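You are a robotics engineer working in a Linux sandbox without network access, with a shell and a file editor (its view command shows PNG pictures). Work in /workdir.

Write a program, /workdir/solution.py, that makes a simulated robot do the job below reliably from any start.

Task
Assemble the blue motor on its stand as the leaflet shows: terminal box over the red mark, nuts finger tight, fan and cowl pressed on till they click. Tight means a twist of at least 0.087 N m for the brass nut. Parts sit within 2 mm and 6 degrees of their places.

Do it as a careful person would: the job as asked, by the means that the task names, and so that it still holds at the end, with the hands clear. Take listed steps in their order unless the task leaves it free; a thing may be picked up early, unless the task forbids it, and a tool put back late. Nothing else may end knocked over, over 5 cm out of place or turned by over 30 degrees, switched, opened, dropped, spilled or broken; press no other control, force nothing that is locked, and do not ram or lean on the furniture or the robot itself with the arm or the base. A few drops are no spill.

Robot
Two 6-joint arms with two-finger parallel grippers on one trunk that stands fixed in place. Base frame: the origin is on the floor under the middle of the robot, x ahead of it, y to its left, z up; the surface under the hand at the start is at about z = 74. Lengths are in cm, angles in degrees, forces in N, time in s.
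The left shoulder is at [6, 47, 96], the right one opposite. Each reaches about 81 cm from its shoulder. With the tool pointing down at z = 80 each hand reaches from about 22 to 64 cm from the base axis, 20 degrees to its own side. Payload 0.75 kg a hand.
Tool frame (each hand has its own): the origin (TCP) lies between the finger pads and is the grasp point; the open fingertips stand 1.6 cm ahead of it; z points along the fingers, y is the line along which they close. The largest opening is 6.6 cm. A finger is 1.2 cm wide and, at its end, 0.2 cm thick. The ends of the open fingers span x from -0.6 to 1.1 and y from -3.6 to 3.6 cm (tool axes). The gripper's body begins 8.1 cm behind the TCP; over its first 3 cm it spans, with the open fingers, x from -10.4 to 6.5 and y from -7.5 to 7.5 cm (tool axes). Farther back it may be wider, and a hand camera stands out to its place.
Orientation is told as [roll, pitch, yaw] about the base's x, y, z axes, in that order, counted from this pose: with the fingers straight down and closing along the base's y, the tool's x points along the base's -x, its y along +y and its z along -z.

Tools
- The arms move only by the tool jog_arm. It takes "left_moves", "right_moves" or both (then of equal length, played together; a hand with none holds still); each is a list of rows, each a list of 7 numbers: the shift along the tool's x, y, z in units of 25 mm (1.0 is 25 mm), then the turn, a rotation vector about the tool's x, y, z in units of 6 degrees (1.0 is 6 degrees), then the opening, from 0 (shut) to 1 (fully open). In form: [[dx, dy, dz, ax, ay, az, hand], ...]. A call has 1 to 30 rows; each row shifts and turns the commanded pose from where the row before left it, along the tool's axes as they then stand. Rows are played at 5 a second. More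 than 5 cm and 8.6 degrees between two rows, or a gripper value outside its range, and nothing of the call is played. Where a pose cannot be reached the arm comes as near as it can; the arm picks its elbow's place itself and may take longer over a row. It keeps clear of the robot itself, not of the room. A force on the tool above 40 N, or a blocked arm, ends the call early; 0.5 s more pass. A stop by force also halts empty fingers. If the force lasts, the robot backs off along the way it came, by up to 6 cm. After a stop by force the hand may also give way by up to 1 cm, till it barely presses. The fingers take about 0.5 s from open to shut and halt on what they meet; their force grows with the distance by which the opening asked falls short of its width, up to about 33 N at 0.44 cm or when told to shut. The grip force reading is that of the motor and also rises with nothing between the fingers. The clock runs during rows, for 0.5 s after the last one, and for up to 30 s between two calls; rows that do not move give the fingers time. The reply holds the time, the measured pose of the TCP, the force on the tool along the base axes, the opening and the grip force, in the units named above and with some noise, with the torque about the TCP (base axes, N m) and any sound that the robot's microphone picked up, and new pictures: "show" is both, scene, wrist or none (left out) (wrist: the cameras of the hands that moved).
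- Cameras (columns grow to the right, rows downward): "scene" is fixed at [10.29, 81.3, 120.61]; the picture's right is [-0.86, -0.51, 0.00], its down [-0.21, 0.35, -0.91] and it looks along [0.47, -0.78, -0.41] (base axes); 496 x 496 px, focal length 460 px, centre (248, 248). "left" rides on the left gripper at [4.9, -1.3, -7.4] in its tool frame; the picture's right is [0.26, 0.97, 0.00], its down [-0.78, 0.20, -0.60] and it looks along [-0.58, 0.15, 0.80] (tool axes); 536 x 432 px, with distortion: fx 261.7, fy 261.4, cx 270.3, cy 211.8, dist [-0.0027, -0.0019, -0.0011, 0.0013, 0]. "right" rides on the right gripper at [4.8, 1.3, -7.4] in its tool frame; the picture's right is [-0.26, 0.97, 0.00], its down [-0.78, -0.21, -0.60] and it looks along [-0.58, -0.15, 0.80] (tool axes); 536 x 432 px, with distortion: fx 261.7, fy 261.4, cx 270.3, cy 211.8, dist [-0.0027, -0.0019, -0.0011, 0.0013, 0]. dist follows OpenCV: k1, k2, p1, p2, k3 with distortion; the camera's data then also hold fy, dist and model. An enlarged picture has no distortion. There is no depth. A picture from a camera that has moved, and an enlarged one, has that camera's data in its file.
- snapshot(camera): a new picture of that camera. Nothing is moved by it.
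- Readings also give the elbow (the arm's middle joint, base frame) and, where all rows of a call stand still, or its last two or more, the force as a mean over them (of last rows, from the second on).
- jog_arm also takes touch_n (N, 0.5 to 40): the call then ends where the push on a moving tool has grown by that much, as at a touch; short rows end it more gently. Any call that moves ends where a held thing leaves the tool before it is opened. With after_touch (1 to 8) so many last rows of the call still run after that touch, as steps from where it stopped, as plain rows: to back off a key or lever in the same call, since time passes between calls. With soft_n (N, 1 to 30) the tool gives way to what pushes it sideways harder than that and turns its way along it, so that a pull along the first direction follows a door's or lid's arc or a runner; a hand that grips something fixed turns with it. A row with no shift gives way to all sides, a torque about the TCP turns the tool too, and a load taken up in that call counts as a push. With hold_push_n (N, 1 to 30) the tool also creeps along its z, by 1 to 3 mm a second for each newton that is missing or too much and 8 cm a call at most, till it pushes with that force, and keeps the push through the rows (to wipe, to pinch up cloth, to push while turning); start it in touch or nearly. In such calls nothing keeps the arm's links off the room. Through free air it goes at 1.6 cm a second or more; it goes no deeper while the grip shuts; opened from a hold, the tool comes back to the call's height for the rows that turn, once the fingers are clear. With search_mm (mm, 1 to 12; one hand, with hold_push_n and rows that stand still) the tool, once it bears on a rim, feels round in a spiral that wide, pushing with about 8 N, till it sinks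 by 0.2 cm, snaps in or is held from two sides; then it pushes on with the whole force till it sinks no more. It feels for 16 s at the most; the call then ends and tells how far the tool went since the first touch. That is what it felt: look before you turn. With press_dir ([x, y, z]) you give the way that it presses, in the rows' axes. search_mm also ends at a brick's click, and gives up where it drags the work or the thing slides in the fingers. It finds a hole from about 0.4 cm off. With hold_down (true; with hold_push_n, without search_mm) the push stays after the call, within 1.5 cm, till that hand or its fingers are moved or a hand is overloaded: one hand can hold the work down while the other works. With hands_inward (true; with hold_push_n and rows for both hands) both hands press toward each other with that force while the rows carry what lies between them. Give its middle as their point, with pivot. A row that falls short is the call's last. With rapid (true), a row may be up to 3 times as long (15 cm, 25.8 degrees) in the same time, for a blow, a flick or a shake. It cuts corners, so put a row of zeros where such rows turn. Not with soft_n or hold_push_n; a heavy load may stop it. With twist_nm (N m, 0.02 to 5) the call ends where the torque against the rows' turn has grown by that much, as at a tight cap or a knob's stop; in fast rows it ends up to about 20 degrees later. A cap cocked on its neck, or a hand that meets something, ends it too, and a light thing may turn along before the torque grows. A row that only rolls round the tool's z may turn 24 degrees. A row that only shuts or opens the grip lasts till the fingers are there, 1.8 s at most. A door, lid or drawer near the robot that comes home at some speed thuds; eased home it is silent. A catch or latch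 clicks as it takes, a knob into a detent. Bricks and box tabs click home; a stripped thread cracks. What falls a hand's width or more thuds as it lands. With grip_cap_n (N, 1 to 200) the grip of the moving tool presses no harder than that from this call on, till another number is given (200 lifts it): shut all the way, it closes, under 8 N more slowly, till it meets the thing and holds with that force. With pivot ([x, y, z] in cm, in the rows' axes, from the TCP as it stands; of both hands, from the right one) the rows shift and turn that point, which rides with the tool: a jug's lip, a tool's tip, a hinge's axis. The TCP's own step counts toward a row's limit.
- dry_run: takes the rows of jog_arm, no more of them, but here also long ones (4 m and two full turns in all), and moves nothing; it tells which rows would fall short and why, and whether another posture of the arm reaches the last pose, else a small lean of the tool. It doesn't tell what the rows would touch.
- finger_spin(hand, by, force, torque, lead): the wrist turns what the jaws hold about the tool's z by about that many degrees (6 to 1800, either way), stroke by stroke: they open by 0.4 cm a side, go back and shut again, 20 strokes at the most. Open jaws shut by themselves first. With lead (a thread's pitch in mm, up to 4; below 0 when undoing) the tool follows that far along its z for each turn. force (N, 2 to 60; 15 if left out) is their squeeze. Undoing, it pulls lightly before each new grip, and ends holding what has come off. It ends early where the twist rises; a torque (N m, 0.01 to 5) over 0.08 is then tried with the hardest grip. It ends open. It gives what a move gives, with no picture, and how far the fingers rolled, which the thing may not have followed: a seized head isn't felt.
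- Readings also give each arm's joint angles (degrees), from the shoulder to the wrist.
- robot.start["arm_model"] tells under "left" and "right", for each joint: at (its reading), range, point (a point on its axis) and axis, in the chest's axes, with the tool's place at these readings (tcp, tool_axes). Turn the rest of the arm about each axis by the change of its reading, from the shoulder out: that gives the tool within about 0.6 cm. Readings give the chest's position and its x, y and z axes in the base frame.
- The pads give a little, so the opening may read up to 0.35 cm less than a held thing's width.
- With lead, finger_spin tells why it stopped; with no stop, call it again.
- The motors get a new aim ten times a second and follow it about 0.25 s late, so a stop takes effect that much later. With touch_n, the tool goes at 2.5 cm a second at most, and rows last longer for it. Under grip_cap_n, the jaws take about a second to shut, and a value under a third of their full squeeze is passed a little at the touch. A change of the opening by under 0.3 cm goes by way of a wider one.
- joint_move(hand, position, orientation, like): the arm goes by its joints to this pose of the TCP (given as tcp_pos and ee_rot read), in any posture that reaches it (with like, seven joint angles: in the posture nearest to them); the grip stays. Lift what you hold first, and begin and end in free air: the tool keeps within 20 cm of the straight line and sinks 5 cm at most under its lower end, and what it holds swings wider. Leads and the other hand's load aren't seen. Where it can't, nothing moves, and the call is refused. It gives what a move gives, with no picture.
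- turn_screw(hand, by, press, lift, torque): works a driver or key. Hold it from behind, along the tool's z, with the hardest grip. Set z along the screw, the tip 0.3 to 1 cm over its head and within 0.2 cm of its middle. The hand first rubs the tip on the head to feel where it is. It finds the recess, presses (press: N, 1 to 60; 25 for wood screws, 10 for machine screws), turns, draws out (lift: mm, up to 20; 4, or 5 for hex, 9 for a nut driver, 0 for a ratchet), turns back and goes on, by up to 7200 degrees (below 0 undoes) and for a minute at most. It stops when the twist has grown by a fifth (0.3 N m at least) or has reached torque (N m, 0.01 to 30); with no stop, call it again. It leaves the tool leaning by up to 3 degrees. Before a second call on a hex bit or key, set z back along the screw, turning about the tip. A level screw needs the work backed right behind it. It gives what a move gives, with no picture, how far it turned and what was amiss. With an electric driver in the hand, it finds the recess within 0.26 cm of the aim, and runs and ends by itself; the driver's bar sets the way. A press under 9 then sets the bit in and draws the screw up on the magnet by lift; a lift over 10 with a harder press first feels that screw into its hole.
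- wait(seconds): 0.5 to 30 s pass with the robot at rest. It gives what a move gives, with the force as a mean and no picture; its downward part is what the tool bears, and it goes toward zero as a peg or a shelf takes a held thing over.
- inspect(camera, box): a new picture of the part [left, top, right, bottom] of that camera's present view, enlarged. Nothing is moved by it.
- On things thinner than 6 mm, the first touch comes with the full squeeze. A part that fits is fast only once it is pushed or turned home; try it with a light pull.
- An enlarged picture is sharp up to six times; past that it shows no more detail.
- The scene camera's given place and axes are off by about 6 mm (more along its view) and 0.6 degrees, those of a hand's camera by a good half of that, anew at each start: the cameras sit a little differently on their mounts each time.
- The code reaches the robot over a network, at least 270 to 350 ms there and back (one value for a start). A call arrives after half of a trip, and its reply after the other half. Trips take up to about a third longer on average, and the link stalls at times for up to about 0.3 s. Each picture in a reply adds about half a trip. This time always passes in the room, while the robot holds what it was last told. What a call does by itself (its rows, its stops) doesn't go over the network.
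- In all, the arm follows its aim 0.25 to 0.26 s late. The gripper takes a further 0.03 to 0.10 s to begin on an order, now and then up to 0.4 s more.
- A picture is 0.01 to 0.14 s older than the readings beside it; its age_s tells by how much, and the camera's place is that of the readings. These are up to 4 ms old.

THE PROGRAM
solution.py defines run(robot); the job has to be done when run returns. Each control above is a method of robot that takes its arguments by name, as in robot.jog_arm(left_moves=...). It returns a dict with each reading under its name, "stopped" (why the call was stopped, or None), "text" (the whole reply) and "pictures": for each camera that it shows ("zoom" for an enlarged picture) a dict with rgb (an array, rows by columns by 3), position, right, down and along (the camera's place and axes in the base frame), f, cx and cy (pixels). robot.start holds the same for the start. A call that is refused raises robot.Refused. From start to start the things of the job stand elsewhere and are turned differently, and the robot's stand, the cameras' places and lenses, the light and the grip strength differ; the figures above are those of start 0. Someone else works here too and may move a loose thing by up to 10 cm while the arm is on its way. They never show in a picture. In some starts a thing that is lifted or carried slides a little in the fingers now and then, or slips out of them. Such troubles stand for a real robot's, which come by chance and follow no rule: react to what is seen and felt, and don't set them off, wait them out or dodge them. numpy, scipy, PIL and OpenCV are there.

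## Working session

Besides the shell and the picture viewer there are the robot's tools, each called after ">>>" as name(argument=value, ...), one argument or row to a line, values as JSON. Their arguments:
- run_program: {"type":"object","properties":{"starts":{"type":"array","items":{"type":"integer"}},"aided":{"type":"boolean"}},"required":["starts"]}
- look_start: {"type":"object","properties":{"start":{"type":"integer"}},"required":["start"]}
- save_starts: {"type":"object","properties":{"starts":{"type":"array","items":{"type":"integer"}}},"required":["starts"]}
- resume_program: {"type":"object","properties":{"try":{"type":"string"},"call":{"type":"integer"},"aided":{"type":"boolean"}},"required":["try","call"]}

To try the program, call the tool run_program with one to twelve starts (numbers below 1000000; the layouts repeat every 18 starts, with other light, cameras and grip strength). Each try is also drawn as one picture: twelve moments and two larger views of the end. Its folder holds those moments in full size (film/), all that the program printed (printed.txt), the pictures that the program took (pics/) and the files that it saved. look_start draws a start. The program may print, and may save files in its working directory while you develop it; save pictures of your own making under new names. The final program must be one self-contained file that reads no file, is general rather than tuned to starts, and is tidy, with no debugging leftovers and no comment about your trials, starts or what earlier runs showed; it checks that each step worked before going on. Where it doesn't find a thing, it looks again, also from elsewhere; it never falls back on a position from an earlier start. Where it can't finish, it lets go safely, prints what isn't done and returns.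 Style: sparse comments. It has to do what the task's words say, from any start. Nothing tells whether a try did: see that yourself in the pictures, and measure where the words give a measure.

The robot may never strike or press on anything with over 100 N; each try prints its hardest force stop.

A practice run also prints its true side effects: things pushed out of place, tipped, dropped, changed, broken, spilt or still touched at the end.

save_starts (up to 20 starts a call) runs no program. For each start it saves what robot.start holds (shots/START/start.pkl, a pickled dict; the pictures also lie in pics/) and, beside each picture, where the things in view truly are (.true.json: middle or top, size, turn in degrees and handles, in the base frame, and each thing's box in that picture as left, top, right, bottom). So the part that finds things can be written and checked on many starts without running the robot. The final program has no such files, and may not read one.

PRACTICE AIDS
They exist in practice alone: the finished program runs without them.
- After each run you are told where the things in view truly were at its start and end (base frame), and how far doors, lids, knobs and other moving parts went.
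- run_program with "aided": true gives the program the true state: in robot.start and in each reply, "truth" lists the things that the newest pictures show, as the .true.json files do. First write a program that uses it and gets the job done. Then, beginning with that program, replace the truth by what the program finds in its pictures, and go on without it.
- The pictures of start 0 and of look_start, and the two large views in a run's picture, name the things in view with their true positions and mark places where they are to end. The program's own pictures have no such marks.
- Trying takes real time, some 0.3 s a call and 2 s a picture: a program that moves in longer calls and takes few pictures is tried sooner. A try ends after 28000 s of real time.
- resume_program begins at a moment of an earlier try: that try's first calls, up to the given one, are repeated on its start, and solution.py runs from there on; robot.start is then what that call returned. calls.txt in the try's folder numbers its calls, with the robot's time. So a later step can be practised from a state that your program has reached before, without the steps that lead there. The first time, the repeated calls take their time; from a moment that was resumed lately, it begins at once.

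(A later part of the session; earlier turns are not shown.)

```bash
cd /workdir && cat src/d_arm.py src/e_world.py
```

```text
# ---------------------------------------------------------------- the arms

POINT_DOWN = np.diag([-1.0, 1.0, -1.0])
ELBOW = np.array([5.955, 0, 30.0])
FOREARM, WRIST, WIDEST = 30.0, 19.975, 6.6
TIP, END = np.array([0.3, 0, 1.4]), np.array([0.25, 0, 1.58])
DRAG = 2.5  # the upward force that the joints' friction shows while the tool sinks freely
STRENGTH = 120.0  # the moment, in kg cm, that a shoulder raises with ease
JOINT_LOW = np.array([-120, -80, 10, -110, 12, -166])
JOINT_HIGH = np.array([120, 66.5, 165, 110, 122, 166])


class Trouble(Exception):
    """A step did not work out."""


def attitude(yaw, lean):
    """Fingers down, their tips swung forward by lean about the line along which they close."""
    return rot_z(yaw) @ rot_y(-lean) @ POINT_DOWN


def weight_of(load):
    return load.kind.weight if load else 0.0


def longest_stretch(weight):
    """How far the wrist may be from the shoulder; a straighter arm would stop on its own friction."""
    return 59.3 - 1.2 * weight


class Hand:
    """Kinematics, readings and motion of one arm. Poses are true ones unless they are called read or aim."""

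    def __init__(self, robot, name, errors):
        self.robot, self.name, self.errors = robot, name, errors
        self.side = 1 if name == 'right' else -1
        self.shoulder = np.array([6, -47 * self.side, 96.0])
        self.take(robot.start)
        self.mount = inv(self.forward(self.q)) @ View(robot.start['pictures'][name]).read
        self.aim, self.drift = self.forward(self.q), math.inf
        self.opening, self.way = 1.0, np.zeros(6)
        self.load = self.grip = None
        self.clicks = 0

    def forward(self, q):
        upper = rot_z(self.side * q[0]) @ rot_y(q[1])
        fore = upper @ rot_y(q[2])
        R = fore @ rot_z(self.side * q[3]) @ rot_y(q[4]) @ rot_z(self.side * q[5])
        return frame(self.shoulder + upper @ ELBOW + fore[:, 2] * FOREARM + R[:, 2] * WRIST, R)

    def wrist(self, T):
        return T[..., :3, 3] - WRIST * T[..., :3, 2] - self.shoulder

    def stretch(self, T):
        return np.linalg.norm(self.wrist(T), axis=-1)

    def inverse(self, T):
        """The joint angles for a pose, or for a stack of poses."""
        w, full = self.wrist(T), self.stretch(T)
        a, crook = norm(ELBOW), math.atan2(ELBOW[0], ELBOW[2])
        d = np.clip(full, 1, a + FOREARM - 0.01)
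        bend = np.arccos((d * d - a * a - FOREARM ** 2) / (2 * a * FOREARM)) + crook
        lift = np.arccos(w[..., 2] / full) - np.arccos((d * d + a * a - FOREARM ** 2) / (2 * a * d)) - crook
        yaw = np.arctan2(w[..., 1], w[..., 0])
        cy, sy, cp, sp = (f(angle)[..., None] for angle in (yaw, lift + bend) for f in (np.cos, np.sin))
        out, y, up = cy * T[..., 0, :] + sy * T[..., 1, :], cy * T[..., 1, :] - sy * T[..., 0, :], T[..., 2, :]
        x, z = cp * out - sp * up, sp * out + cp * up
        return np.degrees(np.stack([self.side * yaw, lift, bend, self.side * np.arctan2(y[..., 2], x[..., 2]),
                                    np.arccos(np.clip(z[..., 2], -1, 1)), self.side * np.arctan2(z[..., 1], -z[..., 0])], -1))

    def reaches(self, T, stretch=59.6):
        q = self.inverse(T)
        return (self.stretch(T) < stretch) & (T[..., 0, 3] > 21) & ((q > JOINT_LOW) & (q < JOINT_HIGH)).all(-1)

    def leaned_to_reach(self, T, stretch=59.9):
        """T, with the tool leaned about its tip as far as reaching it needs."""
        axis = unit(np.cross(T[:3, 3] - self.shoulder, UP))
        for lean in sorted(range(-70, 70), key=abs):
            leaned = nudged(T, np.r_[0, 0, 0, axis * lean])
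            if self.reaches(leaned, stretch):
                return leaned
        raise Trouble(f'the {self.name} arm does not reach there')

    def jacobian(self, q):
        T = self.forward(q)
        return np.array([gap_to(T, self.forward(q + d)) for d in np.eye(6) * 0.01]).T * 100

    def joints_at(self, read, q):
        """Sharpens the coarsely told joint angles with the finely told pose."""
        weights = np.array([150, 150, 150, 30, 30, 30])[:, None]
        J = self.jacobian(q) * weights
        return q + np.linalg.solve(J.T @ J + np.eye(6) * 100, J.T @ (gap_to(self.forward(q), read) * weights[:, 0]))

    def take(self, reply):
        key = self.name + '_'
        R = Rotation.from_euler('xyz', reply[key + 'ee_rot'], degrees=True).as_matrix() @ POINT_DOWN
        self.q = self.joints_at(frame(reply[key + 'tcp_pos'], R), np.delete(reply[key + 'joint angles'], 2))
        self.gap = reply[key + 'finger_gap']
        self.force = np.array(reply.get(key + 'mean force', reply[key + 'force']))
        self.torque = np.array(reply[key + 'wrist_torque'])

    def play_of(self, q, errors=None):
        """True less read joint angles: fixed offsets, sag under the arm's weight, and what was last seen on top."""
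        e = self.errors if errors is None else errors
        upper, fore, tool = np.sin(np.radians([q[1] + 11, q[1] + q[2], q[1] + q[2] + q[4]]))
        return e[:6] + e[15:21] + [0, e[12] * (upper + 0.7 * fore - 1.3), e[13] * (fore - 1), 0, e[14] * tool, 0]

    def tool(self, q=None, errors=None):
        q = self.q if q is None else q
        return self.forward(q + self.play_of(q, errors))

    def eye(self, errors=None):
        """The camera in the tool's frame."""
        return nudged(self.mount, (self.errors if errors is None else errors)[6:12])

    def joints_for(self, T):
        q = self.inverse(T)
        return q - self.play_of(q)

    def send(self, aims, **options):
        """Plays the aims as rows and tells why the arm stopped early, if it did."""
        rows, ends, at = [], [], self.aim
        for aim in aims:
            move, start = gap_to(at, aim), at
            n = max(1, math.ceil(norm(move[:3]) / 4.5), math.ceil(norm(move[3:]) / (25.4 if options.get('rapid') else 8.4)))
            for i in range(1, n + 1):
                end = nudged(start, move * i / n)
                step = inv(at) @ end
                rows.append([*map(float, step[:3, 3] / 2.5), *map(float, rotvec(step) / 6), float(self.opening)])
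                ends.append(end)
                at = end
        for first in range(0, len(rows), 30):
            batch = rows[first:first + 30]
            reply = self.robot.jog_arm(**{self.name + '_moves': batch}, **options)
            self.take(reply)
            self.clicks += len(re.findall('heard:.*snap', reply['text'])) - len(re.findall('heard:.*pop', reply['text']))
            self.drift += 1
            self.aim = ends[first + len(batch) - 1]
            why = reply['stopped'] or next((key for key in reply if 'out of reach' in key), None)
            if why:
                self.aim, self.drift = self.forward(self.q), math.inf
            if self.load and (self.gap < 0.15 or 'left the tool' in str(why)):
                self.take(self.robot.wait(seconds=1))
                raise Trouble(f'the {self.load.kind.name} has slipped')
            if why:
                return why
        return None

    def resync(self):
        """Makes the commanded pose a known one again; only for free air."""
        angles = Rotation.from_matrix(self.aim[:3, :3] @ POINT_DOWN).as_euler('xyz', degrees=True)
        try:
            self.take(self.robot.joint_move(hand=self.name, position=self.aim[:3, 3].tolist(),
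                                            orientation=angles.tolist(), like=np.insert(self.q, 2, 0).tolist()))
            self.drift = 0
        except self.robot.Refused:
            pass

    def lead(self, q, way):
        """How far the aims have to run ahead of joints that turn this way, against sag and friction."""
        weight = weight_of(self.load)
        sag = np.array([0, 0.75 + 0.01 * q[1] + 1.6 * weight, 0.45 + 0.15 * weight, 0, 0.15, 0])
        return way * np.array([0.09, 0.5 + 0.01 * q[1] + 0.4 * weight, 0.45, 0.15, 0.2, 0.2]) - sag

    def moment(self, T, weight, centre=0 * UP):
        """What the shoulder bears at T, in kg cm, with a weight at that point of the tool."""
        wrist, tool, load = (np.linalg.norm((T @ frame(point))[..., :2, 3] - self.shoulder[:2], axis=-1)
                             for point in (-WRIST * UP, 0 * UP, centre))
        elbow = norm(ELBOW) * np.sin(np.radians(self.inverse(T)[..., 1] + 11))
        return 0.8 * elbow + 1.01 * wrist + 0.36 * tool + weight * load

    def lifts(self, T, load, reserve=0.0):
        return self.moment(T, load.kind.weight, carry(load.local, UP * load.kind.height / 2)) < STRENGTH - reserve

    def spared(self, poses, load):
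        """The poses, moved outward wherever the shoulder is too loaded to rise, so that the elbow lifts alone."""
        result = poses[:1]
        for T in poses[1:]:
            lift = self.inverse(result[-1])[1]
            if weight_of(load) > 0.5 and self.inverse(T)[1] < lift and not self.lifts(result[-1], load):
                elbow, wrist = rot_y(lift) @ ELBOW, self.wrist(T)
                reach = elbow[0] + math.sqrt(max(FOREARM ** 2 - (wrist[2] - elbow[2]) ** 2, 0))
                T = shifted(T, unit(wrist * [1, 1, 0]) * (reach - norm(wrist[:2])))
            result.append(T)
        return result

    def follow(self, poses, **options):
        aims, last = [], self.q
        for wanted, T in zip(poses, self.spared([self.tool(), *poses], self.load)[1:]):
            q = self.joints_for(T)
            self.way = np.where(np.abs(q - last) > 0.05, np.sign(q - last), self.way)
            self.way[1] *= T is wanted
            aims.append(self.forward(q + self.lead(q, self.way)))
            last = q
        return self.send(aims + aims[-1:], **options)

    def line_to(self, T, step=0.5, **options):
        start = self.tool()
        way = gap_to(start, T)
        n = int(max(norm(way[:3]) / step, norm(way[3:]) / 3)) + 1
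        return self.follow([nudged(start, way * i / n) for i in range(1, n + 1)], **options)

    def slide(self, shift, step=0.2, turn=np.zeros(3), about=TIP, **options):
        """Shifts the aim, sideways first. Small turns are carried out in lumps, so most slides have none."""
        parts = np.linspace(0, 1, max(2, math.ceil(norm(shift) / step)) + 1)[1:]
        start, back = self.aim @ frame(about), frame(-about)
        return self.send([nudged(start, np.r_[shift, turn] * np.minimum(np.array([2, 2, 1, 2, 2, 2]) * u, 1)) @ back
                          for u in (*parts, 1)], **options)

    def lower(self, point, goal, askew=math.inf):
        """Brings a point of the tool down to where it is at the goal, in ever shorter legs, steering on the readings."""
        free = self.force[2]
        for _ in range(9):
            off = gap_to(self.tool() @ frame(point), goal @ frame(point))
            log('   off', rot_z(-heading(goal[:3, 3] - self.shoulder)) @ off[:3], off[3:], self.force[2])
            if self.force[2] > free + 9 or off[2] > -0.12:
                break
            far = off[2] < -0.45
            if self.slide(off[:3] * [0.85, 0.85, 0.55 if far else 1], turn=off[3:] * (far and norm(off[3:]) > askew),
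                          about=point):
                break
        return carry(goal, point) - carry(self.tool(), point)

    def home_in(self, point, goal, within, askew=math.inf):
        """Lowers the tool to the goal, and does it over again from a little higher if it ends beside it."""
        for _ in range(2):
            off = self.lower(point, goal, askew)
            if norm(off[:2]) < within:
                return off
            self.line_to(shifted(self.tool(), UP * 1.0))
        return self.lower(point, goal, askew)

    def sink(self, point, goal, push, steer=False):
        """Lets a point of the tool down to the goal's height, or till it presses with that force or a click is heard."""
        clicks, push = self.clicks, push + DRAG - 2 * weight_of(self.load)
        for _ in range(25):
            off, missing = goal - carry(self.tool(), point), push - self.force[2]
            log('   sink', off, self.force)
            if off[2] > -0.08 or missing < 0 or self.clicks > clicks:
                break
            leg = np.clip(min(-off[2], missing / 8), 0.2, 0.3 if steer else 1.0)
            if self.slide(np.r_[0.6 * steer * off[:2], -leg], 0.3):
                break

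    def stir(self, radius):
        """Circles out to the radius and back, so that a part that rests on a rim slips in."""
        turns = np.linspace(0, 1, 25)[1:]
        self.send([shifted(self.aim, rot_z(1440 * u)[:, 0] * radius * math.sin(math.pi * u) ** 0.5) for u in (*turns, 1)])

    def rise(self, height):
        self.line_to(self.leaned_to_reach(shifted(self.tool(), UP * height), 60.2))

    def set_gap(self, gap):
        self.opening = float(np.clip(gap / WIDEST, 0, 1))
        self.send([self.aim])

    def shut(self, force=200):
        self.opening = 0.0
        self.send([self.aim], grip_cap_n=force)


# ---------------------------------------------------------------- what is where

# Unknowns of an arm: joint offsets, camera mount, sag, and play that differs from pose to pose.
PLAY_DOUBT = np.array([0.04, 0.05, 0.07, 0.1, 0.1, 0.1])
ARM_DOUBT = np.r_[1, 0.7, 0.7, 3, 1.5, 3, [0.35] * 3, [0.35] * 3, 0.25, 0.25, 0.4, PLAY_DOUBT]
SLOT = {'left': slice(0, 21), 'right': slice(21, 42), 'scene': slice(42, 48), 'stand': slice(48, 54)}


class World:
    """Estimates the errors of arms and cameras together with the poses of the things that they see."""

    def __init__(self, robot):
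        self.robot = robot
        self.x = np.zeros(54)
        self.cov = np.diag(np.r_[ARM_DOUBT, ARM_DOUBT, [0.7] * 3, [0.6] * 3, 3, 3, 0.03, 0.01, 0.01, 4] ** 2)
        self.hands = {name: Hand(robot, name, self.x[SLOT[name]]) for name in ('left', 'right')}
        self.stand_guess = np.eye(4)
        self.stand = Thing(STAND, 'stand', np.eye(4))
        self.things, self.trays, self.bench = [], [], None
        self.lost_at, self.doubtful, self.done = {}, [], 0
        self.lenses = {name: View(picture).lens() for name, picture in robot.start['pictures'].items()}

    def anchor(self, name, x=None, joints=None):
        x = self.x if x is None else x
        if name == 'bench':
            return np.eye(4)
        if name == 'stand':
            return nudged(self.stand_guess, x[SLOT[name]])
        return self.hands[name].tool(joints and joints[name], x[SLOT[name]])

    def pose(self, thing):
        return self.anchor(thing.anchor) @ thing.local

    def camera(self, view, x=None):
        x = self.x if x is None else x
        if view.name == 'scene':
            return nudged(view.read, x[SLOT['scene']])
        return self.anchor(view.name, x, view.joints) @ self.hands[view.name].eye(x[SLOT[view.name]])

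    def motor(self):
        return [self.stand] + [t for t in self.things if t.anchor == 'stand']

    def fingers(self, hand):
        return [Thing(None, hand.name, frame([0, side * hand.gap / 2, 0]), spread(0.01, 0.01, 0.1, 0.1), shape)
                for side, shape in FINGERTIPS.items()]

    def forget_play(self, hand, scale=1.0):
        at = np.arange(54)[SLOT[hand.name]][15:]
        self.x[at] = self.cov[at] = self.cov[:, at] = 0
        self.cov[at, at] = (PLAY_DOUBT * scale) ** 2

    def view(self, name, picture):
        view = View(picture)
        view.name, view.joints = name, {n: hand.q for n, hand in self.hands.items()}
        if name in self.hands:
            hand = self.hands[name]
            hand.q = view.joints[name] = hand.joints_at(view.read @ inv(hand.mount), hand.q)
            for side in (-1, 1):
                corners = np.array([[(x, side * (y + hand.gap / 2), z) for x in (x0, x1) for y in (y0, y1)]
                                    for z, x0, x1, y0, y1 in FINGER])
                uv = view.pixels(carry(inv(hand.eye()), corners))
                for a, b in zip(uv, uv[1:]):
                    cv2.fillConvexPoly(view.free, cv2.convexHull(np.r_[a, b].astype(np.int32)), 0)
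            view.free = cv2.erode(view.free, np.ones((2 * int(1.5 + view.f / 250) + 1,) * 2, np.uint8))
        view.pose = self.camera(view)
        return view

    def look(self, name, point=None, radius=None):
        """A new picture, enlarged round a point if one is given."""
        if point is None:
            return self.view(name, self.robot.snapshot(camera=name)['pictures'][name])
        f, centre, size, pose = self.lenses[name]
        if name in self.hands:
            pose = self.hands[name].tool() @ self.hands[name].eye()
        local = carry(inv(pose), point)
        scale = f / max(local[2], 1)
        half = size * np.clip(radius * scale / size[1], 1 / 12, 0.49)
        middle = np.clip(centre + local[:2] * scale, half, size - half)
        box = [int(round(v)) for v in (*(middle - half), *(middle + half))]
        return self.view(name, self.robot.inspect(camera=name, box=box)['pictures']['zoom'])

    def fit(self, view, things, learn=True, search=0.0, start=None):
        """Draws the things' edges onto those of the picture and leaves on each how well it then matches.

        The first thing is sought up to `search` cm away. Returns a function that makes the outcome the new belief.
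        """
        loose = [t for t in things if t.doubt is not None]
        slots = {t: slice(54 + 6 * i, 60 + 6 * i) for i, t in enumerate(loose)}
        cov = block_diag(self.cov if learn else np.eye(54) * 1e-10, *[t.doubt + np.eye(6) * 1e-10 for t in loose])
        prior = np.linalg.inv(cov)
        d = np.zeros(len(cov))
        if start is not None:
            d[:54] = start

        def anchors(x):
            into = inv(self.camera(view, x))
            return {name: into @ self.anchor(name, x, view.joints) for name in {t.anchor for t in things}}

        def poses():
            at = anchors(self.x + d[:54])
            return [at[t.anchor] @ (nudged(t.local, d[slots[t]]) if t in slots else t.local) for t in things]

        base = anchors(self.x)
        drift = {name: np.zeros((6, len(d))) for name in base}
        for name in ({view.name} | set(base)) & set(SLOT) if learn else ():
            for i in range(54)[SLOT[name]]:
                for key, moved in anchors(self.x + 0.01 * np.eye(54)[i]).items():
                    drift[key][:, i] = gap_to(np.eye(4), moved @ inv(base[key])) * 100
        levers = []
        for t, M in zip(things, poses()):
            lever = drift[t.anchor].copy()
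            if t in slots:
                R = base[t.anchor][:3, :3]
                lever[:, slots[t]] = np.block([[R, np.radians(np.cross(M[:3, 3], R.T)).T], [0 * R, R]])
            levers.append(lever)

        def outlines():
            placed = list(zip(things, poses()))
            return [view.edges_of(t.shape, M, [(o.shape, N) for o, N in placed if o is not t and o.kind])
                    for t, M in placed]

        seen = outlines()
        if search and len(seen[0][0]) > 10:
            M, rows = poses()[0], seen[0][0]
            middle = carry(M, rows[:, :3].mean(0))
            grid = np.array([(x, y, 0) for x in range(-15, 16) for y in range(-15, 16)]) * search / 15
            score = view.likeness(rows, M, grid, max(1.5, search / 15 * view.f / middle[2]))
            shift = grid[np.argmax(score * (1 - 0.1 * (grid ** 2).sum(1) / search ** 2))]
            across = np.c_[np.eye(2), -middle[:2] / middle[2]]
            J = np.c_[across, np.radians(np.cross(middle, across))] @ levers[0]
            d += cov @ J.T @ np.linalg.solve(J @ cov @ J.T + 1e-6 * np.eye(2), shift[:2])
        for turn, width in enumerate((5, 5, 4, 3, 3, 2, 2, 1.5, 1.2, 1.2)):
            if turn == 5 or (search and turn == 0):
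                seen = outlines()
            H, b = prior.copy(), -prior @ d
            for t, M, lever, (rows, share) in zip(things, poses(), levers, seen):
                t.match, t.seen = 0.0, share
                if len(rows) < 8:
                    continue
                local = carry(M, rows[:, :3])
                normals = view.normals(local, rows[:, 3:6] @ M[:3, :3].T)
                scale = view.f / local[:, 2]
                sigma = np.hypot(width, 0.008 * width * scale)
                offsets, strength = view.edges_across(view.pixels(local), normals, int(2.3 * sigma.mean()) + 1)
                pull = strength * np.exp(-0.5 * (offsets / sigma[:, None]) ** 2)
                total = pull.sum(1) + 1e-9
                weight = rows[:, 9] * total / (total + 0.25) / (3 * sigma ** 2)
                g = np.c_[normals, -(normals * local[:, :2]).sum(1) / local[:, 2]] * scale[:, None]
                J = np.c_[g, np.radians(np.cross(local, g))]
                H += lever.T @ (J.T @ (J * weight[:, None])) @ lever
                b += lever.T @ (J.T @ (weight * (pull * offsets).sum(1) / total))
                t.match = float(np.average(np.minimum(2 * pull.max(1), 1), weights=rows[:, 9]))
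            d += np.linalg.solve(H, b)
        for t, M in zip(things, poses()):
            t.tint = float(view.tint(t.shape, M)[0])

        def accept():
            after = np.linalg.inv(H)
            if learn:
                self.x += d[:54]
                self.cov = (after[:54, :54] + after[:54, :54].T) / 2
                view.pose = self.camera(view)
            for thing, slot in slots.items():
                thing.local, thing.doubt = nudged(thing.local, d[slot]), after[slot, slot]
        return accept

    def find_box(self, view, stator, margin=0.0):
        """Turns the stator's model by quarters till its box and cup lie on their edges; True if it was turned."""
        scores = [margin, 0, 0, 0]
        for k in range(4):
            M = inv(view.pose) @ self.pose(stator) @ frame(R=rot_z(90 * k))
            rows = view.edges_of(stator.shape, M)[0]
            rows = rows[np.abs(rows[:, :2]).max(1) > 4.5]
            rows[:, 9] = 1
            if len(rows):
                blur = max(1, 0.07 * view.f / M[2, 3])
                scores[k] += view.likeness(rows, M, np.zeros((1, 3)), blur)[0] * len(rows) / (len(rows) + 10)
        log('box', np.array(scores))
        stator.local = stator.local @ frame(R=rot_z(90 * np.argmax(scores)))
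        return np.argmax(scores) > 0

    def detect(self, view, kind, centre, radius, count, least, fallen=False):
        """Things that look like this kind and lie near centre, the best matching first."""
        period = 90 if kind is STATOR else kind.period
        turns = np.arange(0, period, 25 / kind.radius ** 0.7 if kind is not NUT else 15) if period else [0]
        rests = [frame(UP * kind.levels[0], rot_z(a)) for a in turns]
        if fallen and kind.lying:
            lying = frame(-rot_y(90)[:, 2] * kind.height / 2, rot_y(90))
            rests += [frame(UP * (kind.levels[0] + kind.lying), rot_z(a)) @ lying
                      for a in np.arange(0, 360, 20 / kind.span ** 0.5)]
        step = float(np.clip(0.16 * kind.span ** 0.6, 0.15, 0.4))
        found = []
        for T in view.candidates(kind.shape, rests, np.asarray(centre), radius, step, 2 * count + 3):
            thing = Thing(kind, 'bench', T, spread(0.5, 0.12 if len(kind.levels) == 1 else 0.4, 0.3, 8))
            self.fit(view, [thing], learn=False)()
            thing.sight = view.pose[:3, 3] - self.middle(thing)
            if thing.match > least and thing.tint > 0.45 and thing.seen > 0.5:
                found.append(thing)
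        best = []
        for thing in sorted(found, key=lambda t: -t.match):
            if all(norm(self.middle(thing) - self.middle(other)) > 1.3 * kind.radius for other in best):
                best.append(thing)
        return best[:count]

    def middle(self, thing):
        return carry(self.pose(thing), UP * thing.kind.height / 2)
```

```bash
cd /workdir && cat src/f_move.py src/g_survey.py
```

```text
# ---------------------------------------------------------------- getting about

OVERHEAD = BENCH + 16.5


def distance_to_cylinders(points, cylinders):
    x, y, radius, z0, z1 = cylinders.T
    out = np.hypot(points[:, 0:1] - x, points[:, 1:2] - y) - radius
    over = np.maximum(points[:, 2:3] - z1, z0 - points[:, 2:3])
    return np.where((out > 0) & (over > 0), np.hypot(out, over), np.maximum(out, over))


def lowest(T, load):
    points = [FINGER_POINTS[:8] + [0, 3.3, 0], FINGER_POINTS[:8] - [0, 3.5, 0], BODY_CORNERS]
    if load:
        points.append(carry(load.local, load.kind.cloud))
    return carry(T, np.concatenate(points))[:, 2].min()


def climb(hand, T, level, load):
    """Poses from T straight up, till all of the hand and its load is above the level."""
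    poses, lift, weight = [T], 0, weight_of(load)
    stretch = max(min(hand.stretch(T) + 0.3, 60.3), longest_stretch(weight) + 0.6 - weight / 2)
    while lowest(poses[-1], load) < level:
        lift += min(1 + lift / 2, 3 - 2 * weight, level + 0.2 - lowest(poses[-1], load))
        poses.append(hand.leaned_to_reach(shifted(T, UP * lift), stretch))
    return poses


def route(hand, start, goal, load):
    """The way up, and the way across and down again; a short way is taken at the height of its ends."""
    way = gap_to(start, goal)
    level = max(lowest(start, load), lowest(goal, load)) - 0.3 if norm(way[:2]) < 2.5 and norm(way[3:]) < 8 else OVERHEAD
    for extra in (0, 2, 4, 6):
        up, down = climb(hand, start, level + extra, load), climb(hand, goal, level + extra, load)
        a, b = hand.inverse(hand.spared(up, load)[-1]), hand.inverse(down[-1])
        steps = int(np.abs((b - a) / [3, 4, 5, 7, 7, 7]).max() * (1 + 1.5 * weight_of(load))) + 2
        across = [hand.forward(q) for q in np.linspace(a, b, steps)[1:-1]]
        if all(lowest(T, load) > level - 0.7 for T in across):
            break
    return up[1:], across + down[::-1]


class Mover(World):
    """Moves the hands between places without meeting anything."""

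    def travel(self, hand, goal):
        for _ in range(2):
            up, onward = route(hand, hand.tool(), goal, hand.load)
            why = None
            if hand.drift > 20 and not weight_of(hand.load) and lowest(onward[0], hand.load) > OVERHEAD - 1:
                why, up = hand.follow(up), []
                hand.resync()
            why = why or hand.follow(up + onward)
            self.forget_play(hand)
            if not why and norm(gap_to(hand.tool(), goal)[:3]) < 2:
                return
        raise Trouble(f'the {hand.name} arm does not get there')

    def park(self, hand):
        spot = frame(hand.shoulder + [27, 6 * hand.side, 5], attitude(13 * hand.side, 0))
        if norm(hand.tool()[:3, 3] - spot[:3, 3]) > 3:
            self.travel(hand, spot)

    def use(self, hand):
        for other in self.hands.values():
            if other is not hand:
                self.park(other)
        return hand

    def nearest_hand(self, point):
        return min(self.hands.values(), key=lambda hand: norm(hand.shoulder[:2] - point[:2]))

    def face(self, hand, point, distance=24.0, lean=0.0, turn=0.0, roll=0.0):
        """Goes to where the hand's camera looks at a point from above everything else."""
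        eye, yaw, hand.opening = hand.eye(), heading(point - hand.shoulder), 1.0
        for more in range(0, 60, 4):
            R = rot_z(yaw) @ rot_y(-more) @ attitude(turn, lean) @ rot([roll, 0, 0])
            T = frame(point - R @ carry(eye, [0, -0.25 * distance, 0.97 * distance]), R)
            T = shifted(T, [max(0, 24 - T[0, 3]), 0, max(0, OVERHEAD + 0.3 - lowest(T, hand.load))])
            if hand.reaches(T):
                return self.travel(self.use(hand), T)
        raise Trouble(f'the {hand.name} arm cannot look there')


# ---------------------------------------------------------------- finding things

class Finder(Mover):
    """Calibrates the arms on the stand and finds the parts."""

    def see_fingers(self, hand):
        view = self.look(hand.name, carry(hand.tool(), [0.3, 0, 0.8]), 4.5)
        view.free[:] = 1
        fingers = self.fingers(hand)
        accept = self.fit(view, fingers, search=0.9)
        if min(finger.match for finger in fingers) > 0.45:
            accept()

    def stand_sightings(self):
        """Likely poses of the stand, from one picture after another."""
        middle = np.array([48.0, 3.0, DECK])
        for thing in self.detect(self.look('scene', middle, 22), STAND, middle, 24, 2, 0.4):
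            yield thing.local
        for y in (10, -10, 28, -28):
            spot = middle * [1, 0, 1] + [0, y, 0]
            hand = self.nearest_hand(spot)
            self.face(hand, spot, 30)
            for thing in self.detect(self.look(hand.name), STAND, spot, 20, 2, 0.35):
                yield thing.local

    def see_stand(self, hand, first):
        view = self.look(hand.name, carry(self.pose(self.stand), UP * 2), 11 if first else 9)
        best = (0.42, None)
        for twist, roll in ((0, 0), (4, 0), (-4, 0), (0, 4), (0, -4), (3, 3), (3, -3), (-3, 3), (-3, -3))[:9 if first else 1]:
            start = np.zeros(len(self.x))
            start[SLOT[hand.name]][[3, 5]] = twist, roll
            accept = self.fit(view, self.motor(), search=3.5 if first else 0.8, start=start)
            if self.stand.match > best[0]:
                best = (self.stand.match, accept)
        log('stand', hand.name, best[0], self.stand.match)
        if best[1]:
            best[1]()
        return best[1] is not None

    def calibrate(self, hand):
        good = 0
        for lean, turn, roll in ((5, 0, 0), (5, 25, 0), (15, 50, 15), (32, 0, 0), (15, -50, -15), (-10, -20, 10)):
            self.face(hand, carry(self.pose(self.stand), UP * 2), 24, lean, turn, roll)
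            good += self.see_stand(hand, first=not good) or (good and self.see_stand(hand, first=True))
        log('errors', hand.name, hand.errors[:15], 'stand', self.pose(self.stand)[:3, 3], heading(self.pose(self.stand)[:, 0]))
        return good >= 4

    def find_stand(self):
        for hand in self.hands.values():
            self.see_fingers(hand)
        x, cov = self.x.copy(), self.cov.copy()
        for pose in self.stand_sightings():
            self.stand_guess = frame([*pose[:2, 3], DECK], rot_z(heading(pose[:, 0])))
            if all(self.calibrate(hand) for hand in self.hands.values()):
                return
            self.x[:], self.cov = x, cov.copy()
        raise Trouble('the stand was not found')

    def lacking(self, kind):
        return NEEDED[kind] - sum(thing.kind is kind for thing in self.things)

    def is_new(self, view, thing):
        """Whether what was seen is something else than a piece of a known thing."""
        middle, eye = self.middle(thing), view.pose[:3, 3]
        ray = middle + np.outer(np.arange(-3, 15, 0.3), unit(eye - middle))
        for other in [self.stand] + self.things:
            depth = distance_to_cylinders(carry(inv(self.pose(other)), ray), other.kind.bulk).min(1)
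            if depth[10] < -0.3 or (thing.kind.span < 1 and other is not self.stand and depth.min() < 0.2):
                return False
            if other.kind is thing.kind and norm(self.middle(other) - middle) < 1.3 * thing.kind.radius:
                return False
        return True

    def examine(self, camera, thing, search, least):
        """Looks closely at a thing and sharpens its pose, trying each height at which it may lie. False if it is not there."""
        kind, T, best = thing.kind, thing.local, (-1, None)
        view = self.look(camera, self.middle(thing), 1.15 * kind.span + search + 0.6)
        for level in kind.levels:
            rise = level + (kind.lying if abs(T[2, 2]) < 0.5 else 0) - T[2, 3]
            guess = shifted(T, thing.sight * rise / thing.sight[2])
            twin = Thing(kind, 'bench', guess, spread(search / 2, min(0.08, 0.025 * kind.span), 0.3, 6))
            self.fit(view, [twin], learn=False, search=search)()
            score = twin.match - 0.3 * min(norm((twin.local - guess)[:2, 3]), 0.6) + 0.08 * (level == kind.levels[0])
            if twin.match > least and twin.tint > 0.45 and twin.seen > 0.3 and score > best[0]:
                best = (score, twin)
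        if best[1]:
            thing.local, thing.match = best[1].local, best[1].match
            thing.sight = view.pose[:3, 3] - self.middle(thing)
            if kind is STATOR:
                self.find_box(view, thing, 0.1 * (thing in self.things))
        keep(self, view, [thing], 'NOT SEEN %.2f %.2f' % (twin.match, twin.tint)) if not best[1] else None
        return best[1] is not None

    def gather(self, view, kinds, centre, radius, fallen=False):
        """Adds the missing things that a picture shows; each has to pass a closer look."""
        for kind in filter(self.lacking, kinds):
            count = NEEDED[kind] + 1 + (kind.span < 1)
            for thing in self.detect(view, kind, centre, radius, count, kind.least_match - 0.15, fallen):
                if self.lacking(kind) and self.is_new(view, thing) and self.examine(view.name, thing, 0.6, kind.least_match):
                    log('FOUND', kind.name, thing.local[:3, 3], thing.match)
                    self.things.append(thing)

    def bench_edge(self):
        """How near to the robot the bench reaches: to the first long line that runs in front of the stand."""
        stand = self.pose(self.stand)
        spot = carry(stand, [15, 5, BENCH - DECK])
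        hand = self.nearest_hand(spot)
        self.face(hand, spot, 28, -8, 25 * -hand.side)
        view, ahead = self.look(hand.name), np.arange(12, stand[0, 3] - 18.5, 0.1)
        M = inv(view.pose) @ stand @ frame([20, 0, BENCH - DECK])
        score = view.likeness(Shape(0.25).line((0, -10, 0), (0, 20, 0)).creases, M, np.outer(ahead - 20, M[:3, 0]), 1.5)
        log('edge', score.max(), ahead[np.argmax(score > max(0.2, 0.6 * score.max()))])
        return stand[0, 3] - ahead[np.argmax(score > max(0.2, 0.6 * score.max()))]

    def survey_board(self, turn):
        """Looks for small parts round those that are known, and round each new one in turn."""
        small, looked = [kind for kind in NEEDED if kind.span < 2], []
        known = [self.middle(thing) for thing in self.things if thing.kind in small]
        if known and any(map(self.lacking, small)):
            hand = self.nearest_hand(known[0])
            self.face(hand, np.mean(known, 0), 24, 5, turn)
            for thing in self.things:
                spot = self.middle(thing)
                if thing.kind in small and any(map(self.lacking, small)) and all(norm(spot - old) > 4 for old in looked):
                    looked.append(spot)
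                    self.gather(self.look(hand.name, spot, 8), small, spot, 8)

    def survey(self):
        stand = self.pose(self.stand)[:3, 3] - 3 * UP
        large = [kind for kind in NEEDED if kind.span > 1]
        for x, y in ((-10, -20), (6, -20), (-3, -36), (8, 0), (-14, 0), (8, 18), (-10, 24), (9, 32)):
            if any(map(self.lacking, large)):
                spot = stand + [x, y, 0]
                hand = self.hands['right' if y < 0 else 'left']
                self.face(hand, spot, 28)
                self.gather(self.look(hand.name), large, spot, 20, y > 0)
        for turn in (0, 30, -30):
            self.survey_board(turn)
        for rotor in self.things:
            if rotor.kind is ROTOR and rotor.local[2, 2] > 0.5 and rotor.local[2, 3] > BENCH + 0.4 and self.lacking(BLOCK):
                self.things.append(Thing(BLOCK, 'bench', frame([*rotor.local[:2, 3], BENCH])))
        self.trays = [(*self.middle(t)[:2], 3.2, BENCH, TRAY_TOP) for t in self.things
                      if t.kind.span < 2 and t.local[2, 3] > BENCH + 0.5]
        covered = np.concatenate([carry(self.pose(t), t.kind.cloud)[:, :2] for t in self.things + [self.stand]])
        self.bench = np.minimum(covered.min(0), [self.bench_edge() + 0.5, 0]), covered.max(0)
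        log('lacking', [(k.name, self.lacking(k)) for k in NEEDED if self.lacking(k)])

    def lose(self, thing):
        self.lost_at[thing.kind] = np.r_[self.middle(thing)[:2], BENCH]
        self.things.remove(thing)

    def confirm(self, hand, thing, search):
        """Makes sure that a thing still lies as it did."""
        before, middle = thing.local, self.middle(thing)
        if not self.examine(hand.name, thing, search, thing.kind.least_match - 0.1):
            self.lose(thing)
            raise Trouble(f'the {thing.kind.name} is no longer where it was')
        if norm(self.middle(thing) - middle) > 1.2 or norm(gap_to(before, thing.local)[3:]) > 45:
            raise Trouble(f'the {thing.kind.name} has been moved')

    def seek(self, kind, spot, turn=0):
        """Looks for missing parts of a kind round a spot, standing or lying."""
        hand = self.nearest_hand(spot)
        with suppress(Trouble):
            self.face(hand, spot, 26, 0, turn * hand.side)
            if kind.span > 1:
                self.gather(self.look(hand.name), [kind], spot, 20, True)
            for x, y in ((0, 0), (-8, -8), (-8, 8), (8, -8), (8, 8)) * (kind.span < 2):
                if self.lacking(kind):
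                    self.gather(self.look(hand.name, spot + [x, y, 0], 8), [kind], spot + [x, y, 0], 8, True)

    def loose(self, kind):
        """A part of this kind that is still to be put on. A missing one is sought outward from where it was lost."""
        low, high = self.bench
        usual = np.mean(self.trays, 0)[[0, 1, 3]] if self.trays and kind.span < 2 else self.pose(self.stand)[:3, 3]
        near = self.lost_at.get(kind, usual)
        grid = [np.array([x, y, BENCH]) for x in np.arange(low[0] + 6, high[0] + 6, 14)
                for y in np.arange(low[1], high[1] + 10, 16)]
        looks = [(near, 0), (near, 50), *[(spot, 0) for spot in sorted(grid, key=lambda spot: norm(spot - near))]]
        while not (known := [t for t in self.things if t.kind is kind and t.anchor == 'bench']):
            if not looks:
                raise Trouble(f'the {kind.name} was not found')
            self.seek(kind, *looks.pop(0))
        return max(known, key=lambda t: t.match)
```

```bash
cd /workdir && cat src/h_plan.py
```

```text
# ---------------------------------------------------------------- choosing a grasp

ALL_ROUND = range(0, 360, 15)
LEANS = (0, 4, 8, 12, 16, 20, 25, 30, 35, 40, 45)


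class Grip:
    """A place to pinch a part: its middle, its width, how low the fingertips may go, and how far they open round it."""

    def __init__(self, point, width, floor, depth=0.25, yaws=ALL_ROUND, leans=LEANS, tilt=(0, 0, 0), ahead=0.0,
                 slack=0.9, loose=0.6, cost=0.0, force=200):
        self.point, self.cost, self.force = np.array(point, float), cost, force
        self.width, self.gap, self.loose = width, width + slack, width + loose
        grasps = []
        for lean, yaw in ((lean, yaw) for lean in leans for yaw in yaws):
            R = rot(tilt) @ attitude(yaw, lean)
            pad = np.array([0.3 + (0.3 * (depth < 0.5) + ahead) * math.sin(math.radians(lean)), 0, 1.58 - depth])
            T = frame(self.point - R @ pad, R)
            short = floor - carry(T, FINGER_POINTS[:6])[:, 2].min()
            grasps.append(shifted(T, UP * (short if ahead else max(0, short))))
        self.grasps = np.array(grasps)


def stator_grip(side, outer, floor, roll, leans, cost=0.0):
    """One finger goes into the bore, the other outside; the hand rolls outward so that the stator cannot tip."""
    floor -= 0.0087 * roll * (outer - 2.1)
    return Grip(rot_z(side) @ [outer / 2 + 0.95, 0, floor + 0.25], outer - 1.95, floor, 0.25, (side + 90, side - 90), leans,
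                rot_z(side) @ [0, roll, 0], 0.9, 1.2, cost)


GRIPS = {SPACER: [Grip((0, 0, 0.25), 2.5, 0.05, 0.15, loose=1.5)],
         BEARING: [Grip((0, 0, 0.62), 2.6, 0.37, 0.22, loose=1.4)],
         ROTOR: [Grip((0, 0, 11.05), 1.0, 10.1, 0.9, slack=1.6),
                 Grip((0, 0, 9.25), 1.4, 8.65, 0.5, leans=range(30, 70, 5), slack=2, cost=0.5),
                 Grip((0, 0, 7.3), 4.0, 6.0, 0.6, leans=range(50, 70, 5), slack=1.4, cost=3)],
         STATOR: [stator_grip(0, 6.1, 4.2, 8, (18, 24, 30, 36)), stator_grip(0, 6.1, 4.2, 8, (42,), 1.0)],
         SHIELD: [Grip((0, 0, 1.5), 3.6, 1.0, 0.45)],
         WASHER: [Grip((0, 0, 0.1), 1.36, -0.45, force=7),
                  Grip((0, 0, 0.1), 1.36, 0, 0.1, leans=LEANS[:8], ahead=0.6, cost=2, force=7)],
         NUT: [Grip((0, 0, 0.7), 1.2, 0.25, 0.4, range(30, 360, 60)),
               Grip((0, 0, 0.6), 1.39, 0.1, 0.25, range(0, 360, 60), range(40, 65, 5), cost=3)],
         FAN: [Grip((0, 0, 1.7), 1.8, 1.3, 0.35)],
         COWL: [Grip((0, 0, 3.65), 3.0, 3.25, 0.35)],
         CAPACITOR: [Grip((0, 0, 4.7), 2.5, 4.1, 0.5), Grip((0, 0, 4.3), 2.5, 3.5, 0.5, leans=range(45, 70, 5), cost=1)]}
SLIDING_GRIPS = [*GRIPS[STATOR], stator_grip(0, 6.1, 3.7, 3, (0,)), stator_grip(90, 4.6, 2.8, 2, (0,), 0.7),
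                 *[stator_grip(side, 4.1, 4.1, 5, (0, 24, 42), 1.5) for side in (165, 195, 255, 285)]]


def upright_cylinders(kind, T):
    """Cylinders that cover a part at T."""
    rows = []
    for x, y, radius, z0, z1 in kind.bulk:
        if abs(T[2, 2]) > 0.95:
            a, b = carry(T, [(x, y, z0), (x, y, z1)])
            rows.append((*(a + b)[:2] / 2, radius, min(a[2], b[2]), max(a[2], b[2])))
        else:
            for c in carry(T, [(x, y, z) for z in np.linspace(z0, z1, int((z1 - z0) / radius) + 3)[1:-1]]):
                rows.append((*c[:2], radius, c[2] - radius, c[2] + radius))
    return np.array(rows)


def finger_points(gap):
    one = FINGER_POINTS + [0, gap / 2, 0]
    return np.r_[one, one * [1, -1, 1]]


def distance_to_body(T, points):
    """How near the gripper's body at T, or at each of a stack of poses, comes to the points."""
    local = ((points - T[..., None, :3, 3]) @ T[..., :3, :3])[..., None, :]
    out = np.maximum(np.maximum(BODY[:, 0] - local, local - BODY[:, 1]), 0)
    return np.linalg.norm(out, axis=-1).min((-1, -2), initial=9)


class Room:
    """What stands near a spot."""

    def __init__(self, world, spot, without):
        things = [t for t in [world.stand] + world.things if t is not without and t.anchor not in world.hands]
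        solids = np.concatenate([upright_cylinders(t.kind, world.pose(t)) for t in things] +
                                [np.array(world.trays + [(0, 0, 500, 0, BENCH)]) - [0, 0, 0, 0, 0.3]])
        cloud = np.concatenate([carry(world.pose(t), t.kind.cloud) for t in things])
        self.solids = solids[np.hypot(*(solids[:, :2] - spot[:2]).T) - solids[:, 2] < 15]
        self.cloud = cloud[(np.hypot(*(cloud[:, :2] - spot[:2]).T) < 22) & (cloud[:, 2] > BENCH + 2)]

    def round(self, points):
        return distance_to_cylinders(points, self.solids).min()

    def tightness(self, T, gap):
        """A cost for the hand's being close to things at T; infinite if it meets one."""
        body = min(distance_to_body(T, self.cloud), carry(T, BODY_CORNERS)[:, 2].min() - TRAY_TOP)
        fingers = self.round(carry(T, finger_points(gap))) if body > 0.4 else 0
        return 4 * max(0, 0.6 - fingers) + max(0, 1.5 - body) if fingers > 0.05 else math.inf


def strain(hand, T, rise, weight):
    """A cost for the arm's posture as it comes straight down to T; infinite if it cannot."""
    top, longest, q = shifted(T, UP * rise), longest_stretch(weight), np.abs(hand.inverse(T))
    cost = (np.degrees(np.arccos(np.minimum(-T[..., 2, 2], 1))) / 12 + (q[..., 3] + q[..., 5]) / 70 +
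            np.maximum(30 - q[..., 4], 0) / 10 + np.maximum(hand.stretch(top) + 1.8 - longest, 0) / 4)
    return np.where((T[..., 2, 2] < -0.45) & hand.reaches(top, longest) & hand.reaches(T, longest), cost, math.inf)


class Seat:
    """Where a part is to go. It first meets its guides `entry` higher and is let go `drop` higher."""

    def __init__(self, kind, z, entry, drop=0.0, at=(0, 0), anchor='stand', turn=0):
        self.kind, self.point, self.entry, self.drop, self.anchor = kind, np.array([*at, z], float), entry, drop, anchor
        self.turns = range(turn, turn + 360, kind.period if kind in (STATOR, SHIELD) else 15)

    def let_go(self, grasp):
        """The drop, or more where the fingertips would land on the rim of the bearing's pocket."""
        return max(self.drop, RIM - self.point[2] - carry(grasp, FINGER_POINTS[:6])[:, 2].min())


Plan = namedtuple('Plan', 'cost hand grip grasp seat', defaults=[math.inf] + [None] * 4)


class Planner(Finder):
    """Chooses hands, grasps and places on the bench at which a part changes hands."""

    def seat_pose(self, seat, turn=None, height=0.0):
        return self.anchor(seat.anchor) @ frame(seat.point + UP * height, rot_z(seat.turns[0] if turn is None else turn))

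    def best_turn(self, hand, seat, grasp, gap, room):
        """The cost of setting a part into its seat when it is held like this, and its turn there."""
        poses = np.array([self.seat_pose(seat, turn, seat.let_go(grasp) + 0.3) for turn in seat.turns]) @ grasp
        costs = strain(hand, poses, seat.entry - seat.drop + 1.5, seat.kind.weight)
        best = (math.inf, seat.turns[np.argmin(hand.stretch(poses) + np.abs(hand.inverse(poses)[:, 5]) / 60)])
        for i in np.argsort(costs):
            if costs[i] < best[0]:
                sight = carry(poses[i], np.linspace(TIP, hand.eye()[:3, 3], 12)[2:])
                cost = costs[i] + room.tightness(poses[i], gap) + 2 * (room.round(sight) < 0.3)
                best = (cost, seat.turns[i]) if cost < best[0] else best
        return best

    def grasps(self, kind, pose):
        """The ways to reach a part that lies at pose, the easiest first."""
        found = []
        for hand, grip in ((hand, grip) for hand in self.hands.values() for grip in GRIPS[kind]):
            tools = pose @ grip.grasps
            costs = grip.cost + strain(hand, tools, 2.5, kind.weight)
            costs += (np.maximum(hand.moment(tools, kind.weight) - STRENGTH, 0) / 2) ** 2
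            found += [Plan(cost, hand, grip, grasp) for grasp, cost in zip(grip.grasps, costs) if cost < math.inf]
        return sorted(found, key=lambda plan: plan.cost)

    def direct(self, thing, pose, seat, limit=math.inf, grasps=None):
        """The best way to take a thing from pose to a seat in one go."""
        here, there = Room(self, pose[:3, 3], thing), Room(self, self.seat_pose(seat)[:3, 3], thing)
        best, known = Plan(), {}
        for cost, hand, grip, grasp, _ in self.grasps(thing.kind, pose) if grasps is None else grasps:
            limit = min(limit, best.cost)
            if cost >= limit:
                break
            key = (hand, grip, *grasp[2].round(2), round(heading(grasp[:, 1])) % seat.turns.step)
            if key not in known:
                known[key] = self.best_turn(hand, seat, grasp, grip.loose - 0.2, there)[0]
            cost += known[key]
            if cost < limit:
                cost += here.tightness(pose @ grasp, grip.gap)
                if cost < limit:
                    best = Plan(cost, hand, grip, grasp, seat)
        return best

    def stops(self, thing, avoid=()):
        """Roomy places on the bench that both arms reach, the best first; for each, its seats and their costs."""
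        (low, high), kind = self.bench, thing.kind
        grid = np.array([(x, y, BENCH + 0.5) for x in np.arange(low[0] + min(kind.radius, 4) + 1.5, high[0], 1.5)
                         for y in np.arange(max(low[1], -24), min(high[1], 24), 1.5)])
        solids = np.r_[self.solids([self.stand] + [t for t in self.things if t is not thing]),
                       np.reshape([*self.trays, *avoid], (-1, 5))]
        room = distance_to_cylinders(grid, solids).min(1) - kind.bulk[:2, 2].max()
        far = np.max([np.hypot(*(grid[:, :2] - hand.shoulder[:2]).T) for hand in self.hands.values()], axis=0)
        spots = []
        for i in np.argsort(np.maximum(far - 56, 0) / 4 + np.maximum(5 - room, 0) / 2 + np.maximum(30 - grid[:, 0], 0) / 10):
            if room[i] > 1 and far[i] < 76 and all(norm(grid[i] - spot) > 2.5 for spot in spots):
                spots.append(grid[i])
                seats = [Seat(kind, min(kind.levels), 0.3, 0, grid[i, :2], 'bench', turn)
                         for turn in range(0, kind.period if kind in (STATOR, SHIELD) else 1, 15)]
                clear = [distance_to_cylinders(carry(self.seat_pose(seat), kind.cloud), solids).min() for seat in seats]
                yield [(seat, max(0, 2 - gap)) for seat, gap in zip(seats, clear) if gap > 0.7]

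    def plan(self, thing, seat):
        """The next leg of a thing's way to its seat: there, or to a place where it can be gripped anew."""
        pose, kind = self.pose(thing), thing.kind
        grasps = self.grasps(kind, pose)
        best = self.direct(thing, pose, seat, grasps=grasps)
        for n, stops in enumerate(self.stops(thing)):
            if best.cost < kind.relay + 1 or (n > 7 and best.hand):
                break
            for stop, extra in stops:
                first = self.direct(thing, pose, stop, best.cost - kind.relay - extra, grasps)
                if first.hand:
                    cost = kind.relay + extra + first.cost
                    cost += self.direct(thing, self.seat_pose(stop), seat, best.cost - cost).cost
                    if cost < best.cost:
                        best = first._replace(cost=cost)
        if not best.hand:
            raise Trouble(f'the {kind.name} cannot be reached')
        return best

    def aside(self, thing, path):
        """How a thing is taken out of the stator's path."""
        for stops in self.stops(thing, np.concatenate([upright_cylinders(STATOR, T) for T in path]) + [0, 0, 2.2, -2, 0]):
            plans = [self.direct(thing, self.pose(thing), stop) for stop, _ in stops]
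            if any(plan.hand for plan in plans):
                return min(plans, key=lambda plan: plan.cost)
        raise Trouble(f'there is no room for the {thing.kind.name}')

    def nearest_stop(self, hand):
        """A place at which the load can be set down as it is held."""
        for stop, _ in (pair for stops in self.stops(hand.load) for pair in stops):
            if self.best_turn(hand, stop, inv(hand.load.local), hand.gap, Room(self, stop.point, hand.load))[0] < math.inf:
                return stop
        raise Trouble(f'there is no room for the {hand.load.kind.name}')

    def solids(self, things):
        return np.concatenate([upright_cylinders(t.kind, self.pose(t)) for t in things] + [np.zeros((0, 5))])

    def can_haul(self, hand, thing, grasp, pose, goal):
        """Whether a heavy thing gets from pose to goal, clear of all else, with what the shoulder can lift."""
        load = Thing(thing.kind, hand.name, inv(grasp))
        try:
            up, onward = route(hand, pose @ grasp, goal @ grasp, load)
        except Trouble:
            return False
        poses = np.array(hand.spared([pose @ grasp] + up + onward, load))
        solids = self.solids([self.stand] + [t for t in self.things if t is not thing and t.kind.span > 2])
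        clear = [distance_to_cylinders(carry(T @ load.local, thing.kind.cloud), solids).min() for T in poses[:len(up)]]
        lifts = hand.inverse(poses)[:, 1]
        return (min(clear) > min(1.5, clear[0] - 0.1) and hand.reaches(poses, longest_stretch(thing.kind.weight) + 0.6).all()
                and norm(poses[-1] - onward[-1]) < 0.01 and (hand.lifts(poses[-1], load) or lifts.min() < lifts[-1] - 1.5))

    def sliding_plan(self, thing, seat):
        """How the stator is slid along the bench to where one arm can lift it onto its seat.

        Returns the legs as (plan, poses) and the light things that lie in its way.
        """
        start, (low, _), stand = self.pose(thing), self.bench, self.pose(self.stand)[:3, 3]
        first = np.minimum(np.ceil((low + [5.5, 7] - start[:2, 3]) / 2), 0).astype(int)
        last = np.maximum((stand[:2] + [5, 14] - start[:2, 3]) // 2, 0).astype(int)
        size = (*(last - first + 1), 24)
        cells = np.array([nudged(start, np.r_[2 * (first + (i, j)), 0, 0, 0, 15 * k]) for i, j, k in np.ndindex(size)])
        cells, home, reserve = cells.reshape(*size, 4, 4), (*map(int, -first), 0), np.ones(size)
        reserve[home] = 0

        def clearance(solids):
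            return np.min([(np.linalg.norm((cells @ [x, y, 0, 1])[..., None, :2] - solids[:, :2], axis=-1) -
                            solids[:, 2] - radius).min(-1) for x, y, radius, _, _ in thing.kind.bulk], axis=0)

        light = {t: clearance(self.solids([t])) for t in self.things if t.kind in (SHIELD, COWL, CAPACITOR, FAN)}
        fixed = clearance(np.r_[self.solids([self.stand] + [t for t in self.things if t is not thing and t not in light]),
                                np.reshape(self.trays, (-1, 5))])
        toll = np.where(fixed < min(1, fixed[home]), math.inf, 0.1 + 0.1 * np.maximum(2.5 - fixed, 0))
        for clear in light.values():
            toll += 0.5 * (clear < min(1.2, clear[home])) + 0.05 * np.clip(2.5 - clear, 0, 2)
        tall = np.concatenate([carry(self.pose(t), t.kind.cloud) for t in self.motor()])
        tall = tall[tall[:, 2] > DECK + 3][::5]

        holds, there = [], Room(self, stand, thing)
        for hand, grip in ((hand, grip) for hand in self.hands.values() for grip in SLIDING_GRIPS):
            for grasp in grip.grasps:
                tools = cells @ grasp
                cost = strain(hand, tools, 3, 0.3) + toll
                near = (cost < math.inf) & (np.linalg.norm(tools[..., :2, 3] - stand[:2], axis=-1) < 21)
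                cost[near] += np.where(distance_to_body(tools[near], tall) < 1.5, math.inf, 0)
                lift, goal = np.full(size, math.inf), None
                if grip in GRIPS[STATOR]:
                    seating, turn = self.best_turn(hand, seat, grasp, grip.width + 0.2, there)
                    goal = self.seat_pose(seat, turn, seat.entry + 2.3)
                    easy = hand.lifts(tools, Thing(STATOR, hand.name, inv(grasp)), 2 * reserve)
                    high = hand.inverse(tools)[..., 1] < hand.inverse(goal @ grasp)[1] - 2 - 1.5 * reserve
                    lift = np.where(easy | high, cost + grip.cost + seating + 0.7 * ~easy + np.maximum(4 - fixed, 0) / 4,
                                    math.inf)
                holds.append((Plan(grip.cost, hand, grip, grasp, seat), cost, lift, goal))

        moves = [(i, j, 0, math.hypot(i, j)) for i in (-1, 0, 1) for j in (-1, 0, 1) if i or j] + [(0, 0, 1, 1), (0, 0, -1, 1)]
        queue, came = [(0.0, ('rest', 0, home), None)], {}
        while queue:
            spent, state, before = heapq.heappop(queue)
            if state in came:
                continue
            came[state] = before
            mode, n, cell = state
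            if mode == 'lift':
                plan, _, _, goal = holds[n]
                if self.can_haul(plan.hand, thing, plan.grasp, cells[cell], goal):
                    break
                continue
            if mode == 'rest':
                ways = [(extra, (kind, m, cell)) for m, (plan, cost, lift, _) in enumerate(holds)
                        for extra, kind in ((2 + plan.cost + cost[cell] / 2, 'slide'), (lift[cell], 'lift'))]
            else:
                ways = [(0, ('rest', 0, cell))]
                for i, j, k, length in moves:
                    to = (cell[0] + i, cell[1] + j, (cell[2] + k) % 24)
                    if 0 <= to[0] < size[0] and 0 <= to[1] < size[1]:
                        ways.append((length * (toll[to] + 0.01 * holds[n][1][to]), ('slide', n, to)))
            for extra, after in ways:
                if extra < math.inf and after not in came:
                    heapq.heappush(queue, (spent + float(extra), after, state))
        else:
            raise Trouble('the stator cannot be brought within reach')
        legs, passed = [], []
        while state:
            mode, n, cell = state
            if mode != 'rest':
                passed.insert(0, cell)
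            elif passed:
                legs, passed = [(plan, passed)] + legs, []
            plan, state = holds[n][0], came[state]
        in_way = [t for t, clear in light.items()
                  if any(clear[cell] < min(1.2, clear[home]) for _, passed in legs for cell in passed)]
        return [(plan, [cells[cell] for cell in passed]) for plan, passed in legs], in_way
```

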